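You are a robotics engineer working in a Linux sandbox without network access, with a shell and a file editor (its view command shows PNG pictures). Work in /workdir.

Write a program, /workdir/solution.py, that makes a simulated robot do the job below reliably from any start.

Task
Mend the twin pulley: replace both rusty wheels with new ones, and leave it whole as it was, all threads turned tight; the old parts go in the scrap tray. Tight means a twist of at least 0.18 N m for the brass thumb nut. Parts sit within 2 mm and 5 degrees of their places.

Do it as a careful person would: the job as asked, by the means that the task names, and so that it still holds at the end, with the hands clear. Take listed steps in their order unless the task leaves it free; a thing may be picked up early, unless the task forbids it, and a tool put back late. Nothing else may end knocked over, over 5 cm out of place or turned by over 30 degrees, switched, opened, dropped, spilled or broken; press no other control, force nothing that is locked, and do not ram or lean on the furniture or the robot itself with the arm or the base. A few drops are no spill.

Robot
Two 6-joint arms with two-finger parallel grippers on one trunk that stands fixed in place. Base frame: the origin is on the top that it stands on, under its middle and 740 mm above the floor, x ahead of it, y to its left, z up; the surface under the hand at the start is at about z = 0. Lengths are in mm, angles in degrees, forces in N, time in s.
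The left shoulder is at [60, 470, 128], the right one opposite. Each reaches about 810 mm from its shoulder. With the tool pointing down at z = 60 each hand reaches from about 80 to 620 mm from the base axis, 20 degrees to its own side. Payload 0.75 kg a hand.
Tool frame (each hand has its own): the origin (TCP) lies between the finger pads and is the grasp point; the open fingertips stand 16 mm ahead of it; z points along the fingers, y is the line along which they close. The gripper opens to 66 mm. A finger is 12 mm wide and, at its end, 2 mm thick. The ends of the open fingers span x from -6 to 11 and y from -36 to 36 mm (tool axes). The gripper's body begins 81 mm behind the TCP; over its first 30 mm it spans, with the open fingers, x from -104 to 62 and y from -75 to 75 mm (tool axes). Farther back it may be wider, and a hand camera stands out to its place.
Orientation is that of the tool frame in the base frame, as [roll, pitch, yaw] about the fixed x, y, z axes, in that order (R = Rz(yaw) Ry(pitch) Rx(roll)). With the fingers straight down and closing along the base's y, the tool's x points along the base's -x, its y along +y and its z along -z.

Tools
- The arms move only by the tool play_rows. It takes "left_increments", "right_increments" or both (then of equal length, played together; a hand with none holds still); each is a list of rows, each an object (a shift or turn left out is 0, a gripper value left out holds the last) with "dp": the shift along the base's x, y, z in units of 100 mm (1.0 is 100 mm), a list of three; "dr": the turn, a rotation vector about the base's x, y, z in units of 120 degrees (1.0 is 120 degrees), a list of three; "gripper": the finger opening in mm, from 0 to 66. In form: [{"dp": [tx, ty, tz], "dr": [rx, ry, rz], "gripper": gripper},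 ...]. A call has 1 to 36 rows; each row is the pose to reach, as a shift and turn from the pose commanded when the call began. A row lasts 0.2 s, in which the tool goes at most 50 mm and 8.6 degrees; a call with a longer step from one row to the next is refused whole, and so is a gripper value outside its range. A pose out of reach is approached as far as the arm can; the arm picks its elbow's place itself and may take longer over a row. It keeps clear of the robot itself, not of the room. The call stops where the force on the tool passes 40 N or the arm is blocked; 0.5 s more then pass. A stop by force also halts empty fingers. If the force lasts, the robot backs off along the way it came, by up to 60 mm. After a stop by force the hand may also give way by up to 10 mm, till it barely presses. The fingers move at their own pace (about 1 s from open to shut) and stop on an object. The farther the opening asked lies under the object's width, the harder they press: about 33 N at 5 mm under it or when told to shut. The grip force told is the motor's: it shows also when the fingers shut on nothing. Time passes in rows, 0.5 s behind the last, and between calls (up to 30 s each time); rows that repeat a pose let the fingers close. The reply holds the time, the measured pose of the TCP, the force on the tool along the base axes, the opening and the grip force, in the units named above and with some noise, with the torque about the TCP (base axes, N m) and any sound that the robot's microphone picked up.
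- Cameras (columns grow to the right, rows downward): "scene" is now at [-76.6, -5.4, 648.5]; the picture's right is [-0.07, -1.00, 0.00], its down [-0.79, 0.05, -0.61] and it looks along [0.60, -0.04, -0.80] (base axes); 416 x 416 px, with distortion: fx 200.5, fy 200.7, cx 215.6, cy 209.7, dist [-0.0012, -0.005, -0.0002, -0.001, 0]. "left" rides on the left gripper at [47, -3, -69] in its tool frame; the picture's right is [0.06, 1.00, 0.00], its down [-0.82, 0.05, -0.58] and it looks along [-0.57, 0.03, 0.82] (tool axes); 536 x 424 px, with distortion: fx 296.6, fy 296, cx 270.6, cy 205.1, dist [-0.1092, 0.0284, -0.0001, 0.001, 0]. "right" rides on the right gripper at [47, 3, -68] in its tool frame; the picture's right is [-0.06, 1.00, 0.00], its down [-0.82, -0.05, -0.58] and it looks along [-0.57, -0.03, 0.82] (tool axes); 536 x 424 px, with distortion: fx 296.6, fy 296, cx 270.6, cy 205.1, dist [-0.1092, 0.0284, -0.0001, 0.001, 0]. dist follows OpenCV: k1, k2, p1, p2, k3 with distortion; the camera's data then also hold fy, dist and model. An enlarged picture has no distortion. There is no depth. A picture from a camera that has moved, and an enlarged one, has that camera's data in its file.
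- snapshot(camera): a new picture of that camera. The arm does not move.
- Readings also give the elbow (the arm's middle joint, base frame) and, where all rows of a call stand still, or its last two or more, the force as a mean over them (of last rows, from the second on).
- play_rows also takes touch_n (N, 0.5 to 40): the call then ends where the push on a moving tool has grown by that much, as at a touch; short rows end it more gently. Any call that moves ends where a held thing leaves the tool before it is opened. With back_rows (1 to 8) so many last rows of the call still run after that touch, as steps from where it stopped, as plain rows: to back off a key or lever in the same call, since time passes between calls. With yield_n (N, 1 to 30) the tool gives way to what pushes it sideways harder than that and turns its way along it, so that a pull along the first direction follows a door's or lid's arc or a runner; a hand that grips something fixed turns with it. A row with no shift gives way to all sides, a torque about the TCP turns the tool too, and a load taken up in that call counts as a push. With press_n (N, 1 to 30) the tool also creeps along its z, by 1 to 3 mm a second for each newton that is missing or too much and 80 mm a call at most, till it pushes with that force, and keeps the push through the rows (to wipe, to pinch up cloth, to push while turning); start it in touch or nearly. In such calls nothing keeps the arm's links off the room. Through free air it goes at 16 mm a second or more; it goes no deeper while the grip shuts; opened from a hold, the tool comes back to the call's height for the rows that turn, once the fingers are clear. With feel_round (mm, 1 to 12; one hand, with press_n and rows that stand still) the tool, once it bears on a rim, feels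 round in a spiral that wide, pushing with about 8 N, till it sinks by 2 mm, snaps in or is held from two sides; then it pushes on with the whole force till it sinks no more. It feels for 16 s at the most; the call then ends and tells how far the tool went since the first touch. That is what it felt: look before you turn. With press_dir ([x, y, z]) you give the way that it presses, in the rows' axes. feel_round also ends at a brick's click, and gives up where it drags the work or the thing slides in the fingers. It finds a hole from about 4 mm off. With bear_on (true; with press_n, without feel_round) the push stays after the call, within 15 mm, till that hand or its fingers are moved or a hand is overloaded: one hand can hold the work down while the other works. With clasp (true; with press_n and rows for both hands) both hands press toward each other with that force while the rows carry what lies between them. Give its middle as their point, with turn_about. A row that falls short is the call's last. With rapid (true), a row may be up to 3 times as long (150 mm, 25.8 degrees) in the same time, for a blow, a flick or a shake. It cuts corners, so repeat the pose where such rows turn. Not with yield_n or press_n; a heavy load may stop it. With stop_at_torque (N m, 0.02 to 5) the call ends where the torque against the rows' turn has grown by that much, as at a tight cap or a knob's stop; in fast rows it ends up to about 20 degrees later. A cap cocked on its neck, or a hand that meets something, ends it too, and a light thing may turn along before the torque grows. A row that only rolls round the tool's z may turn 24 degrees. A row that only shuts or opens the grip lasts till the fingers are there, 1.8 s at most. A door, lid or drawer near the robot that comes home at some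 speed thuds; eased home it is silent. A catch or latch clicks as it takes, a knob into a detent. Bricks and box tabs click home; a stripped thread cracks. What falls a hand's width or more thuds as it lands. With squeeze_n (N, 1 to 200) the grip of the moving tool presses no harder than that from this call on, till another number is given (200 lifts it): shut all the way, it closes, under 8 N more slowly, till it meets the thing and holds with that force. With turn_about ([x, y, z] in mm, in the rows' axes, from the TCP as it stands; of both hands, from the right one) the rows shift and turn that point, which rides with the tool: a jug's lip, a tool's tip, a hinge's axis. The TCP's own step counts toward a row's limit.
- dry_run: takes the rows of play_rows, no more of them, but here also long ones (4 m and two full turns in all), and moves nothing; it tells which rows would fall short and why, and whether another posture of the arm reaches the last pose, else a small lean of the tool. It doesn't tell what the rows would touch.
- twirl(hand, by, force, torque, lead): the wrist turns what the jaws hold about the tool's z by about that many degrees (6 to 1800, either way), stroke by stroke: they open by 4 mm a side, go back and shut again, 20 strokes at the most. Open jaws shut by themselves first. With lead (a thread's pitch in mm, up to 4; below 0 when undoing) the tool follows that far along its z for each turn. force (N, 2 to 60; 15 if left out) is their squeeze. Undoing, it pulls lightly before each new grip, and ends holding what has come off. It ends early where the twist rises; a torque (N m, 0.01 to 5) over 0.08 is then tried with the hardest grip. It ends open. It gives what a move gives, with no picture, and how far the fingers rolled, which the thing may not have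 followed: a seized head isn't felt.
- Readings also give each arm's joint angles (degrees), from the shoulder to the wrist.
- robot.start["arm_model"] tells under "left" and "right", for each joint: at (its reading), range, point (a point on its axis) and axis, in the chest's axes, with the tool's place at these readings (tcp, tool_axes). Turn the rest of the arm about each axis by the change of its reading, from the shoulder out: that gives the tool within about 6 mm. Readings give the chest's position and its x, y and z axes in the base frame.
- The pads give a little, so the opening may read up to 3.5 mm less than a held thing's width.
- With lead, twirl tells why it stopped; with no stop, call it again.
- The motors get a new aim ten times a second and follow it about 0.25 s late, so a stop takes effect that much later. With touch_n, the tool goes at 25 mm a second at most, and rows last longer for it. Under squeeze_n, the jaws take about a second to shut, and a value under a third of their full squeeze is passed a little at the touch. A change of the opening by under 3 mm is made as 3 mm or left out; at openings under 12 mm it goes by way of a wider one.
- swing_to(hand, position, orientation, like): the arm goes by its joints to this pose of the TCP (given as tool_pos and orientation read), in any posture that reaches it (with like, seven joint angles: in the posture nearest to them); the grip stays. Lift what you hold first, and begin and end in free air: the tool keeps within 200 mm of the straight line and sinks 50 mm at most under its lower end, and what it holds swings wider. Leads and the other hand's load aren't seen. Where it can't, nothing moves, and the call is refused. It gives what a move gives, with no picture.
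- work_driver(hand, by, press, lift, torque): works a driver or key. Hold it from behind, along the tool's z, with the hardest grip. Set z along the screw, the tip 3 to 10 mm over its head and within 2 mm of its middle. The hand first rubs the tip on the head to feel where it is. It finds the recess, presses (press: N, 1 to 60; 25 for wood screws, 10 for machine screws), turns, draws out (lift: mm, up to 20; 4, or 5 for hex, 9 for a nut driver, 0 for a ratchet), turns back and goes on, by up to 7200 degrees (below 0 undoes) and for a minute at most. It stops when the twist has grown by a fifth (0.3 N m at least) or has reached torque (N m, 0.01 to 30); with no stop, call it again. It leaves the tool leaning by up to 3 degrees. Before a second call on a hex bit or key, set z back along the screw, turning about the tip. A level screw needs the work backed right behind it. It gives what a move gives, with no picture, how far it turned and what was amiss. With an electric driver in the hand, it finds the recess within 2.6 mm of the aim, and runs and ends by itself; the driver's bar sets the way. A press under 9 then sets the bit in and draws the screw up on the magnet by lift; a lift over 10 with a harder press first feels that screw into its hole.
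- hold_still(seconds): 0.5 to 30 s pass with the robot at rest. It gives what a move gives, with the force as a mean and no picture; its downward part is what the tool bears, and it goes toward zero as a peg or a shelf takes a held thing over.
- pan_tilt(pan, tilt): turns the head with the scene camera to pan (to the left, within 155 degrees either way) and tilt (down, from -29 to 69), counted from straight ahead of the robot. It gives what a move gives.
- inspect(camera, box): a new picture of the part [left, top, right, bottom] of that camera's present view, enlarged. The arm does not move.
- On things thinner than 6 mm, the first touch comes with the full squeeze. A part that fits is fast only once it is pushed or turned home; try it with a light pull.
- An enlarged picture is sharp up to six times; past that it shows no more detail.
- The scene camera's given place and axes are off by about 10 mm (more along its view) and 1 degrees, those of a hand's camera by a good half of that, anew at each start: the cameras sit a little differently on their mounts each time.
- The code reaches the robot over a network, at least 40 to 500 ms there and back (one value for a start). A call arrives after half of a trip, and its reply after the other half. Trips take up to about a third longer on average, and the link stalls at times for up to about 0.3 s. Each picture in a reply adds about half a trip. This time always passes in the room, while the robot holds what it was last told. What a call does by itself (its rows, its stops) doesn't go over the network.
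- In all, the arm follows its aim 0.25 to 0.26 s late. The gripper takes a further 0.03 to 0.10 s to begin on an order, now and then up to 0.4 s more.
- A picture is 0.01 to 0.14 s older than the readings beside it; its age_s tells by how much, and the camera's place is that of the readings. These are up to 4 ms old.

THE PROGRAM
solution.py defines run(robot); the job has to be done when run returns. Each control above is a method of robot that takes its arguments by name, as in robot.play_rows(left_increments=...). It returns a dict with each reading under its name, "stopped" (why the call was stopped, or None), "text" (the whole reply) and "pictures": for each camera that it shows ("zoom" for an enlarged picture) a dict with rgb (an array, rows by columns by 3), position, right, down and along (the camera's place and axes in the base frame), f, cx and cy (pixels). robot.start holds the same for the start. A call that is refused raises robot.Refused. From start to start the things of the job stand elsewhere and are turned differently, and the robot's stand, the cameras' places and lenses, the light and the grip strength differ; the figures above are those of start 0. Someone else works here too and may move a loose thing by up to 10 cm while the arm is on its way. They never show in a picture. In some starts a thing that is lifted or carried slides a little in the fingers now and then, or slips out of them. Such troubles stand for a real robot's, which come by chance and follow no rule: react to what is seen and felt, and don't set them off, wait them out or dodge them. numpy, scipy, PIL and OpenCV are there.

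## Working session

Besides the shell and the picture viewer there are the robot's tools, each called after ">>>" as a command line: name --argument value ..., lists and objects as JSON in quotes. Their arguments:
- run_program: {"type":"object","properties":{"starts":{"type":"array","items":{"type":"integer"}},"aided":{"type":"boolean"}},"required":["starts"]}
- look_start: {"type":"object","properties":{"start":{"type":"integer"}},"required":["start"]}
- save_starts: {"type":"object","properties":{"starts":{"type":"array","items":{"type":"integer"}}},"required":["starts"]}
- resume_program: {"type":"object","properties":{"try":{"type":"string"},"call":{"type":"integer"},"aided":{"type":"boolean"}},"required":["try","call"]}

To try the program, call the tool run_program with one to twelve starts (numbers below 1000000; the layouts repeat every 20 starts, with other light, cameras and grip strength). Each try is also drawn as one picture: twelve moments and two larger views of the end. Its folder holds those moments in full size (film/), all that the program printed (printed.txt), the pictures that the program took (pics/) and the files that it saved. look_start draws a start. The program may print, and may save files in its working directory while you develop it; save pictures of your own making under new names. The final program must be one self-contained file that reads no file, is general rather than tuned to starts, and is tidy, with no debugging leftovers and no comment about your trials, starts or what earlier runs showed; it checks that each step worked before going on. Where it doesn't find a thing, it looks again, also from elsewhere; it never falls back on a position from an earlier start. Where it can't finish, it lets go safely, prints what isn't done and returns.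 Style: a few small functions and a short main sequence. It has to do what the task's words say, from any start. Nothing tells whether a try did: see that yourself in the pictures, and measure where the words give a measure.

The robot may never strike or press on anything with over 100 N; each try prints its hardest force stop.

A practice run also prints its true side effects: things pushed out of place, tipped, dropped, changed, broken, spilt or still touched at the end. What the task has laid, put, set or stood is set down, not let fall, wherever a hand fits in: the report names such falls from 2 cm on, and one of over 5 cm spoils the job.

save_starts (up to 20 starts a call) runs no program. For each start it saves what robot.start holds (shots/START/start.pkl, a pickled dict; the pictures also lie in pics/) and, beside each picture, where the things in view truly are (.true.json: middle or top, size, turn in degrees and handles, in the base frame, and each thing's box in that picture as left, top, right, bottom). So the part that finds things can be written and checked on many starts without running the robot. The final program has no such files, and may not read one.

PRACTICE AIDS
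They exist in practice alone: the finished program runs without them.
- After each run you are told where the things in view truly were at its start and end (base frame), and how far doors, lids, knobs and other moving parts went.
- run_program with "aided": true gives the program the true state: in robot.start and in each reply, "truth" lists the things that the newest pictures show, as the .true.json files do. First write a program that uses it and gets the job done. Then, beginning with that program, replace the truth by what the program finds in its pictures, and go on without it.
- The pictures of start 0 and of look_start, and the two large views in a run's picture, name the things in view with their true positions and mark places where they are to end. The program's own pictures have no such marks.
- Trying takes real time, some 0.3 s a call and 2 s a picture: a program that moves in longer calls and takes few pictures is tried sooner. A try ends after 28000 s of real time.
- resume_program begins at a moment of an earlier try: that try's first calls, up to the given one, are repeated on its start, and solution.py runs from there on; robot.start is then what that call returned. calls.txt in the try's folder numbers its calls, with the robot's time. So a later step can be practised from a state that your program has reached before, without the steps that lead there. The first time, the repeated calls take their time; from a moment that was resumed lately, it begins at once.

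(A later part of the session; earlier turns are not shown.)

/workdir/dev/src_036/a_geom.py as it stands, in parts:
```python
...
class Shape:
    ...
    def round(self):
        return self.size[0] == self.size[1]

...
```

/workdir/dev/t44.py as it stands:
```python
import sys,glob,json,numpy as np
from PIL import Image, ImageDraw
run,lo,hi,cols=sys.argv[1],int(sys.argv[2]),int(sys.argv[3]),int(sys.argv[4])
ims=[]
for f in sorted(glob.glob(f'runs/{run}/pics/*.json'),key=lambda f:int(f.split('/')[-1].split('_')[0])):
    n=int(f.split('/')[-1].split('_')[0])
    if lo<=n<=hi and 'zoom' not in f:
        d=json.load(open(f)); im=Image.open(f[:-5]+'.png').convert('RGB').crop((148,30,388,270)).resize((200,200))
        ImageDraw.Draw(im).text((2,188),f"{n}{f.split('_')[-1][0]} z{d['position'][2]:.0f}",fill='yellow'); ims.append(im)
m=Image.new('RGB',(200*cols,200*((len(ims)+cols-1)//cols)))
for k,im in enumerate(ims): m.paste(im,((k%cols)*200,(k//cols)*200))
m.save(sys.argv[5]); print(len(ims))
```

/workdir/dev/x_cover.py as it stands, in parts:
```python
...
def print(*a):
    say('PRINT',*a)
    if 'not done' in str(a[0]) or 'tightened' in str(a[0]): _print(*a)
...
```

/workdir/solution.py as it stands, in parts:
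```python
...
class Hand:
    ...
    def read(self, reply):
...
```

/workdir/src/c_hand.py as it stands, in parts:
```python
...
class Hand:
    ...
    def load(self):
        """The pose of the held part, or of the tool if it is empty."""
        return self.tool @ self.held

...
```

View /workdir/runs/050_start4089/film.png

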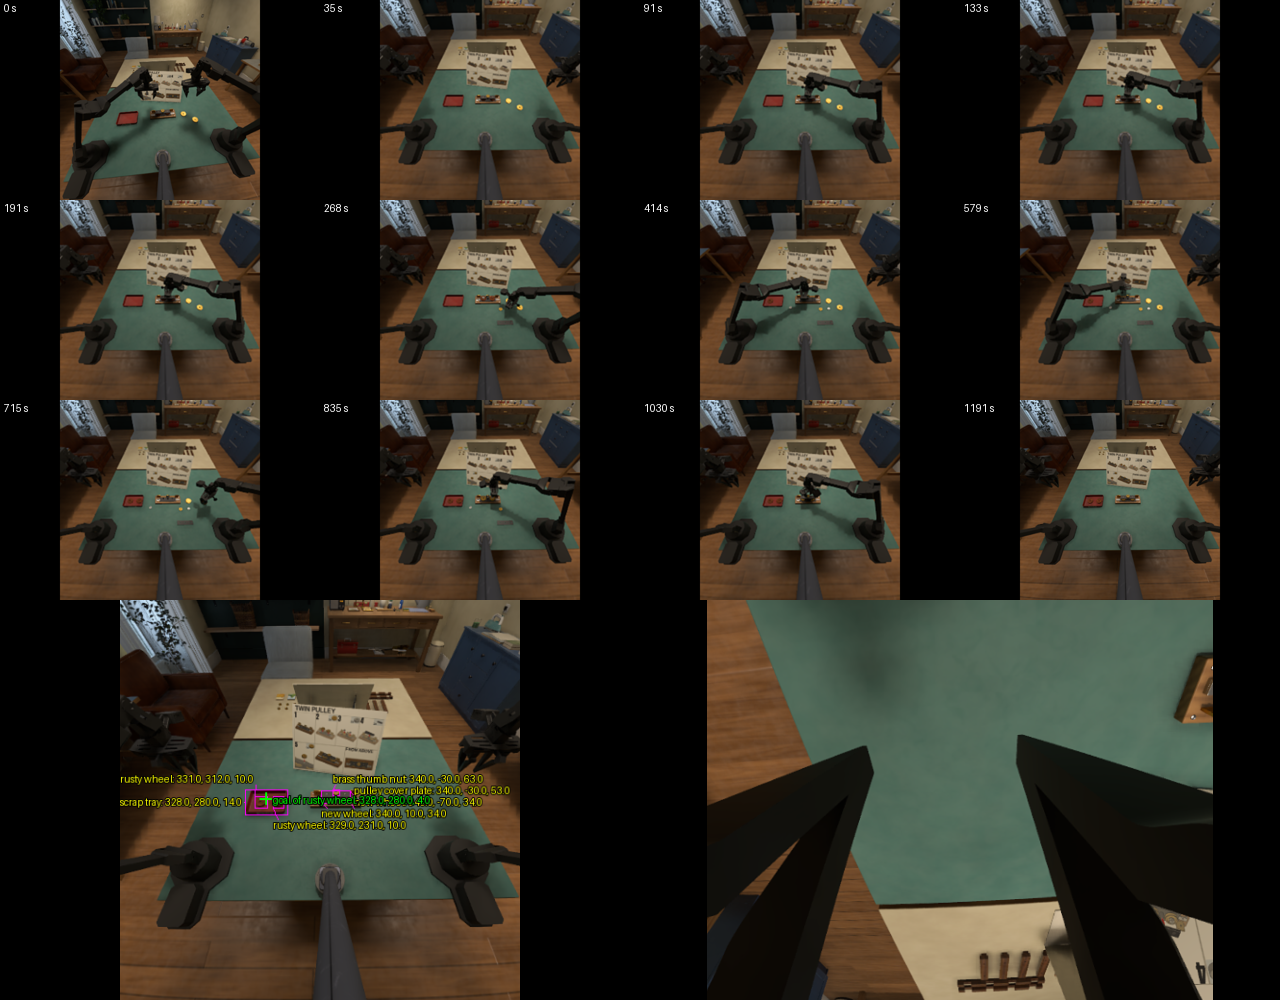

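```bash
cd /workdir && python3 - <<'E'
import glob,json,numpy as np
fs=sorted(glob.glob('runs/050_start4089/pics/*_right.json'),key=lambda f:int(f.split('/')[-1].split('_')[0]))
for f in fs[:75]:
    d=json.load(open(f)); print(f.split('/')[-1][:4],np.round(d['position']).astype(int),np.round(d['along'],2),end=' | ')
E
echo; sed -n 130,300p runs/050_start4089/calls.txt | awk '{printf "%s:%s:%s ", $1,$2,substr($4,1,4)} END{print ""}'
```

```text
000_ [ 236 -211  370] [ 0.56 -0.05 -0.83] | 005_ [ 232 -428  339] [ 0.58 -0.03 -0.81] | 021_ [ 268 -119  337] [ 0.32  0.46 -0.83] | 022_ [ 268 -118  337] [ 0.32  0.46 -0.83] | 035_ [296 -32 173] [ 0.54 -0.08 -0.84] | 038_ [359   8 151] [-0.22 -0.53 -0.82] | 041_ [358  11 156] [-0.21 -0.53 -0.82] | 055_ [356  11 156] [-0.21 -0.53 -0.82] | 057_ [358  11 160] [-0.21 -0.53 -0.82] | 070_ [357   8 157] [-0.21 -0.53 -0.82] | 072_ [359  11 164] [-0.21 -0.52 -0.83] | 074_ [358  11 157] [-0.22 -0.53 -0.82] | 084_ [358   9 156] [-0.22 -0.54 -0.82] | 086_ [358  10 158] [-0.22 -0.53 -0.82] | 101_ [358  11 166] [-0.21 -0.52 -0.83] | 103_ [357  10 159] [-0.21 -0.53 -0.82] | 114_ [359  12 168] [-0.21 -0.52 -0.83] | 116_ [358  11 160] [-0.21 -0.52 -0.82] | 118_ [357  10 158] [-0.21 -0.53 -0.82] | 134_ [296 -23 185] [ 0.56 -0.07 -0.83] | 138_ [359  11 164] [-0.22 -0.52 -0.82] | 140_ [359  10 163] [-0.21 -0.53 -0.82] | 142_ [357   9 162] [-0.22 -0.53 -0.82] | 144_ [358  10 162] [-0.22 -0.52 -0.82] | 152_ [381 -11 164] [-0.51 -0.26 -0.82] | 156_ [ 214 -173  187] [ 0.35  0.46 -0.82] | 168_ [ 215 -175  185] [ 0.34  0.46 -0.82] | 170_ [ 335 -102  178] [ 0.06  0.57 -0.82] | 172_ [ 336 -104  142] [ 0.06  0.57 -0.82] | 180_ [ 121 -235  189] [ 0.07  0.58 -0.81] | 191_ [ 120 -248  184] [ 0.07  0.57 -0.82] | 193_ [ 336 -115  174] [ 0.05  0.56 -0.83] | 196_ [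 336 -114  132] [ 0.06  0.58 -0.81] | 201_ [ 219 -240  187] [ 0.41  0.4  -0.82] | 213_ [ 216 -239  185] [ 0.41  0.4  -0.82] | 243_ [ 336 -115  175] [ 0.06  0.56 -0.82] | 245_ [ 335 -116  124] [ 0.06  0.58 -0.81] | 247_ [ 336 -116  121] [ 0.06  0.58 -0.81] | 249_ [ 336 -115  128] [ 0.06  0.59 -0.81] | 258_ [213 -69 188] [ 0.24  0.51 -0.83] | 337_ [ 336 -170  203] [ 0.06  0.57 -0.82] | 340_ [335 -97 204] [ 0.05  0.58 -0.82] | 380_ [ 449 -171  203] [-0.47  0.36 -0.81] | 382_ [332  34 205] [ 0.06 -0.56 -0.83] | 481_ [ 219 -333  183] [ 0.48  0.31 -0.82] | 484_ [ 224 -331  113] [ 0.47  0.31 -0.82] | 494_ [ 338 -114  173] [ 0.06  0.57 -0.82] | 496_ [ 333 -118  143] [ 0.07  0.61 -0.79] | 498_ [ 336 -118  150] [ 0.07  0.59 -0.81] | 500_ [ 335 -117  148] [ 0.06  0.59 -0.81] | 502_ [ 336 -116  142] [ 0.06  0.58 -0.81] | 507_ [ 335 -116  116] [ 0.06  0.58 -0.81] | 510_ [ 336 -116  147] [ 0.06  0.58 -0.81] | 513_ [ 285 -248  184] [ 0.48  0.33 -0.82] | 516_ [ 291 -246  112] [ 0.48  0.3  -0.82] | 525_ [338 -34 176] [ 0.05  0.57 -0.82] | 527_ [336 -38 144] [ 0.05  0.6  -0.8 ] | 529_ [337 -37 153] [ 0.06  0.59 -0.81] | 531_ [336 -36 151] [ 0.06  0.58 -0.81] | 533_ [335 -37 146] [ 0.04  0.57 -0.82] | 535_ [337 -35 152] [ 0.06  0.58 -0.81] | 537_ [337 -35 153] [ 0.06  0.58 -0.82] | 539_ [335 -39 148] [ 0.05  0.6  -0.8 ] | 541_ [336 -40 148] [ 0.05  0.6  -0.8 ] | 543_ [336 -40 149] [ 0.06  0.6  -0.8 ] | 545_ [337 -38 149] [ 0.06  0.61 -0.79] | 547_ [335 -39 149] [ 0.05  0.61 -0.79] | 549_ [335 -39 144] [ 0.05  0.6  -0.8 ] | 551_ [335 -39 144] [ 0.05  0.6  -0.8 ] | 553_ [336 -37 136] [ 0.05  0.6  -0.8 ] | 560_ [336 -34 117] [ 0.05  0.56 -0.82] | 563_ [338 -31 148] [ 0.05  0.57 -0.82] | 566_ [ 216 -244  188] [ 0.41  0.4  -0.82] | 569_ [ 219 -239  109] [ 0.42  0.39 -0.82] | 576_ [ 336 -115  177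] [ 0.06  0.57 -0.82] | 
130:207.1:play 131:208.7:play 132:209.9:play 133:211.1:play 134:212.3:play 135:213.7:play 136:214.8:play 137:216.1:play 138:217.9:play 139:219.4:play 140:219.7:snap 141:221.8:play 142:222.2:snap 143:224.4:play 144:224.8:snap 145:226.2:play 146:227.4:play 147:228.6:play 148:229.8:play 149:232.4:play 150:236.8:play 151:237.1:snap 152:239.5:play 153:241.1:play 154:242.4:play 155:243.6:play 156:244.8:play 157:246.0:play 158:247.2:play 159:249.1:play 160:250.3:play 161:250.6:snap 162:253.6:play 163:253.9:snap 164:256.0:play 165:256.3:snap 166:257.7:play 167:259.0:play 168:262.0:play 169:265.5:play 170:265.8:snap 171:267.9:play 172:269.8:play 173:271.0:play 174:272.2:play 175:273.5:play 176:274.7:play 177:275.9:play 178:277.1:play 179:278.9:play 180:280.5:play 181:280.8:snap 182:283.9:play 183:288.2:play 184:288.5:snap 185:290.7:play 186:290.9:snap 187:292.3:play 188:292.6:snap 189:294.0:play 190:295.2:play 191:296.6:play 192:299.7:play 193:302.7:play 194:303.0:snap 195:305.2:play 196:306.8:play 197:308.0:play 198:309.2:play 199:310.4:play 200:311.7:play 201:312.9:play 202:314.1:play 203:315.9:play 204:317.3:play 205:317.6:snap 206:321.2:play 207:325.1:play 208:325.4:snap 209:327.8:play 210:328.1:snap 211:329.6:play 212:329.9:snap 213:331.3:play 214:331.6:snap 215:333.0:play 216:334.3:play 217:335.5:play 218:336.7:play 219:338.6:play 220:341.8:play 221:344.7:play 222:344.9:snap 223:347.2:play 224:348.8:play 225:350.1:play 226:351.3:play 227:352.5:play 228:353.7:play 229:354.9:play 230:356.5:play 231:358.4:play 232:362.7:play 233:367.2:play 234:367.5:snap 235:369.1:play 236:370.9:play 237:371.2:snap 238:373.1:play 239:374.3:play 240:375.5:play 241:376.7:play 242:378.6:play 243:380.9:play 244:386.9:play 245:387.3:snap 246:389.1:play 247:389.5:snap 248:391.9:play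 249:393.8:play 250:394.9:play 251:396.1:play 252:397.4:play 253:399.2:play 254:401.0:play 255:401.3:snap 256:404.7:play 257:405.0:snap 258:407.4:play 259:407.9:snap 260:409.3:play 261:410.6:play 262:411.9:play 263:413.8:play 264:417.1:play 265:419.0:play 266:420.6:play 267:420.9:snap 268:425.5:play 269:425.8:snap 270:429.6:play 271:430.9:pan_ 272:431.2:insp 273:431.6:insp 274:432.1:insp 275:432.6:insp 276:433.0:insp 277:433.5:insp 278:435.4:pan_ 279:435.7:insp 280:436.1:insp 281:436.6:insp 282:437.1:insp 283:437.5:insp 284:438.0:insp 285:439.9:pan_ 286:440.2:insp 287:440.7:insp 288:441.1:insp 289:441.6:insp 290:442.1:insp 291:442.5:insp 292:447.2:play 293:447.5:snap 294:454.0:play 295:457.4:play 296:457.7:snap 297:461.8:play 298:462.1:snap 299:468.7:play 300:472.5:play 
```

```bash
cd /workdir && grep -n "^def unscrew" -B42 -A50 solution.py; grep -n "def tug" -A22 solution.py
```

```text
1303-        hand.feel((hand.load - seat)[2, 3] + 1)
1304-        bench.sight(hand)
1305-        if sunk(hand, top) < 1.5:
1306-            raise Trouble(f"the {part.name} has missed its pin")
1307-        if (hand.load - seat)[2, 3] < 3:
1308-            break
1309-    part.state, part.place = "seated", seat
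1310-    hand.release()
1311-    hand.move(raised(hand.tool, 30))
1312-    measure(bench, hand, part)
1313-    if (part.place - seat)[2, 3] > 1.7:
1314-        raise Trouble(f"the {part.name} does not sit on its seat")
1315-    part.place = seat
1316-
1317-
1318-# ---------------------------------------------------------------- the steps for the nut
1319-
1320-STROKE, THREAD_END, TIGHT = 320.0, 64.5, 0.18
1321-
1322-
1323-def wind_back(bench, hand, nut, way):
1324-    """Roll the open hand back over the nut for a stroke that way round, measure the nut's height and grip it."""
1325-    facing = hand.bearing(nut.place[:2, 3]) - way * STROKE / 2
1326-    hand.nudge(down=min(0, (hand.tool - nut.grasp(facing))[2, 3] - 7), pressing=False)
1327-    hand.move(hand.above(nut.grasp(facing), 8), opening=nut.opening)
1328-    measure(bench, hand, nut)
1329-    grip(bench, hand, nut, facing)
1330-
1331-
1332-def comes_off(bench, hand):
1333-    """Pull on the gripped nut, and see whether it leaves the stud."""
1334-    hand.feel(-10, force=10)
1335-    bench.sight(hand)
1336-    if hand.load[2, 3] > THREAD_END + 2 and hand.grips:
1337-        hand.part.state, hand.part.setbacks = "held", 0
1338-        hand.rise()
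1339-        return True
1340-    hand.part.state = "seated"
1341-    hand.release()
1342-    return False
1343-
1344-
1345:def unscrew(bench, nut):
1346-    """Turn the nut off stroke by stroke, and put it down."""
1347-    if nut.state != "seated":
1348-        return
1349-    hand = bench.hand_for(nut.place[:2, 3])
1350-    go_over(bench, hand, nut.place[:2, 3], yaw_of(bench.pulley), nut.opening)
1351-    for _ in range(14):
1352-        wind_back(bench, hand, nut, 1)
1353-        hand.roll(STROKE)
1354-        if nut.place[2, 3] < THREAD_END - 3.5:
1355-            hand.release()
1356-        elif comes_off(bench, hand):
1357-            return park(bench, hand)
1358-    raise Trouble("the brass thumb nut does not come off")
1359-
1360-
1361-def start_thread(bench, nut):
1362-    """Set the nut on the stud, give it a first stroke and make sure that the thread has taken it."""
1363-    xy = bench.pulley[:2, 3]
1364-    hand = fetch(bench, nut, xy)
1365-    thread(bench, hand, STUD_TOP, 1.2, hand.bearing(xy) + STROKE / 2)
1366-    hand.feel(3, force=4)
1367-    hand.roll(-STROKE, pace=12)
1368-    nut.place = upright((*xy, THREAD_END - 1))
1369-    if comes_off(bench, hand):
1370-        raise Trouble("the brass thumb nut does not take the thread")
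1371-
1372-
1373-def tighten(hand, idle):
1374-    """Turn the gripped nut on in small steps until it is well tight or the fingers slip round it; gives the
1375-    greatest twist beyond the idle twist of the wrist's friction."""
1376-    turned, strained, best = 0, 0, 0.0
1377-    while turned < STROKE and strained < 15 and best < 1.8 * TIGHT:
1378-        step = 3 if hand.twist - idle > 0.08 or best > 0.15 or turned < 6 else 12
1379-        hand.roll(-step, pace=6)
1380-        turned, best = turned + step, max(best, hand.twist - idle)
1381-        strained += best > 0.15
1382-    return best
1383-
1384-
1385-def screw_on(bench, nut):
1386-    """Put the nut on the stud, run it down and tighten it; a second grip has to find it tight as well."""
1387-    if nut.state != "seated":
1388-        start_thread(bench, nut)
1389-    hand, idle, twists = bench.hand_for(nut.place[:2, 3]), [], []
1390-    go_over(bench, hand, nut.place[:2, 3], yaw_of(bench.pulley), nut.opening)
1391-    for _ in range(14):
1392-        wind_back(bench, hand, nut, -1)
1393-        if nut.place[2, 3] > nut.seat[2] + 2:
1394-            hand.roll(-STROKE)
1395-            idle.append(hand.twist)
```

```bash
cd /workdir && ls runs/050_start4089/pics | grep png | sed -n 28,60p | tr '\n' ' '; python3 dev/t44.py 050_start4089 101 156 4 dev/m.png
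```

```text
072_right.png 074_right.png 084_right.png 086_right.png 101_right.png 103_right.png 114_right.png 116_right.png 118_right.png 134_right.png 138_right.png 140_right.png 142_right.png 144_right.png 152_right.png 156_right.png 168_right.png 170_right.png 172_right.png 180_right.png 191_right.png 193_right.png 196_right.png 201_right.png 213_right.png 217_left.png 219_left.png 221_left.png 228_left.png 240_left.png 243_right.png 245_right.png 247_right.png 12
```

View /workdir/dev/m.png

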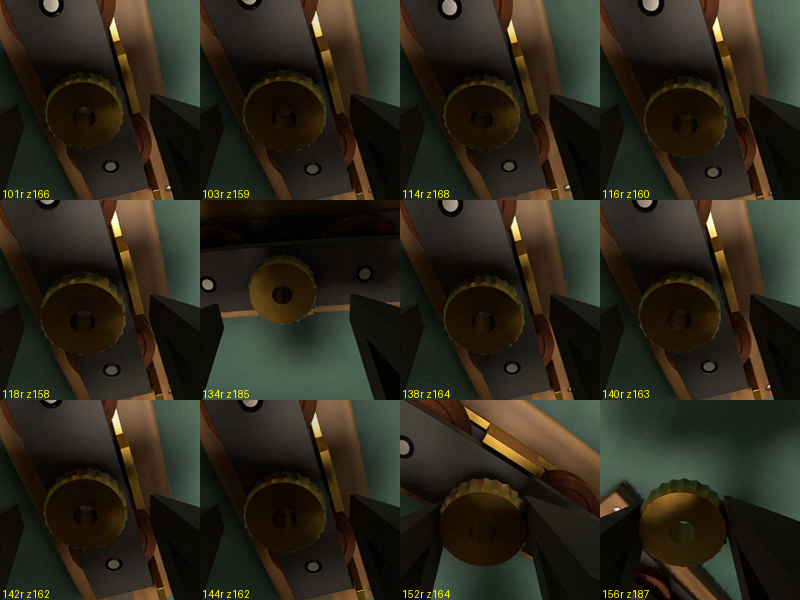

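```bash
cd /workdir && for r in runs/049_start* runs/050_start*; do cmp -s $r/solution.py solution.py || echo "DIFFERENT $r"; grep -v "tightened with" $r/printed.txt | sed "s|^|${r#runs/}: |"; done; cat runs/049_start*/printed.txt runs/050_start*/printed.txt | grep -o "tightened with [0-9.]*" | sort | sed -n '1p;$p'; cat runs/049_start*/printed.txt runs/050_start*/printed.txt | grep -c "tightened with"; python3 -c "import ast;ast.parse(open('solution.py').read());print('parses')"
```

```text
049_start3002: the new wheel is no longer under the hand
049_start3023: the rusty wheel is no longer under the hand
049_start3088: the steel collar slipped in the right hand
049_start3088: the new wheel slipped in the right hand
049_start3132: the steel collar has missed its pin
049_start3218: the brass thumb nut slipped in the left hand
049_start3239: the rusty wheel is no longer under the hand
049_start3239: the steel collar does not sit on its seat
050_start4021: the new wheel is no longer under the hand
050_start4045: the new wheel slipped in the left hand
050_start4089: the right arm was unable to get there
050_start4089: the rusty wheel slipped in the left hand
050_start4089: the rusty wheel is nowhere to be seen
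050_start4089: the rusty wheel is nowhere to be seen
050_start4157: the steel collar slipped in the right hand
050_start4157: the rusty wheel slipped in the left hand
050_start4176: the new wheel is no longer under the hand
tightened with 0.33
tightened with 0.46
24
parses
```

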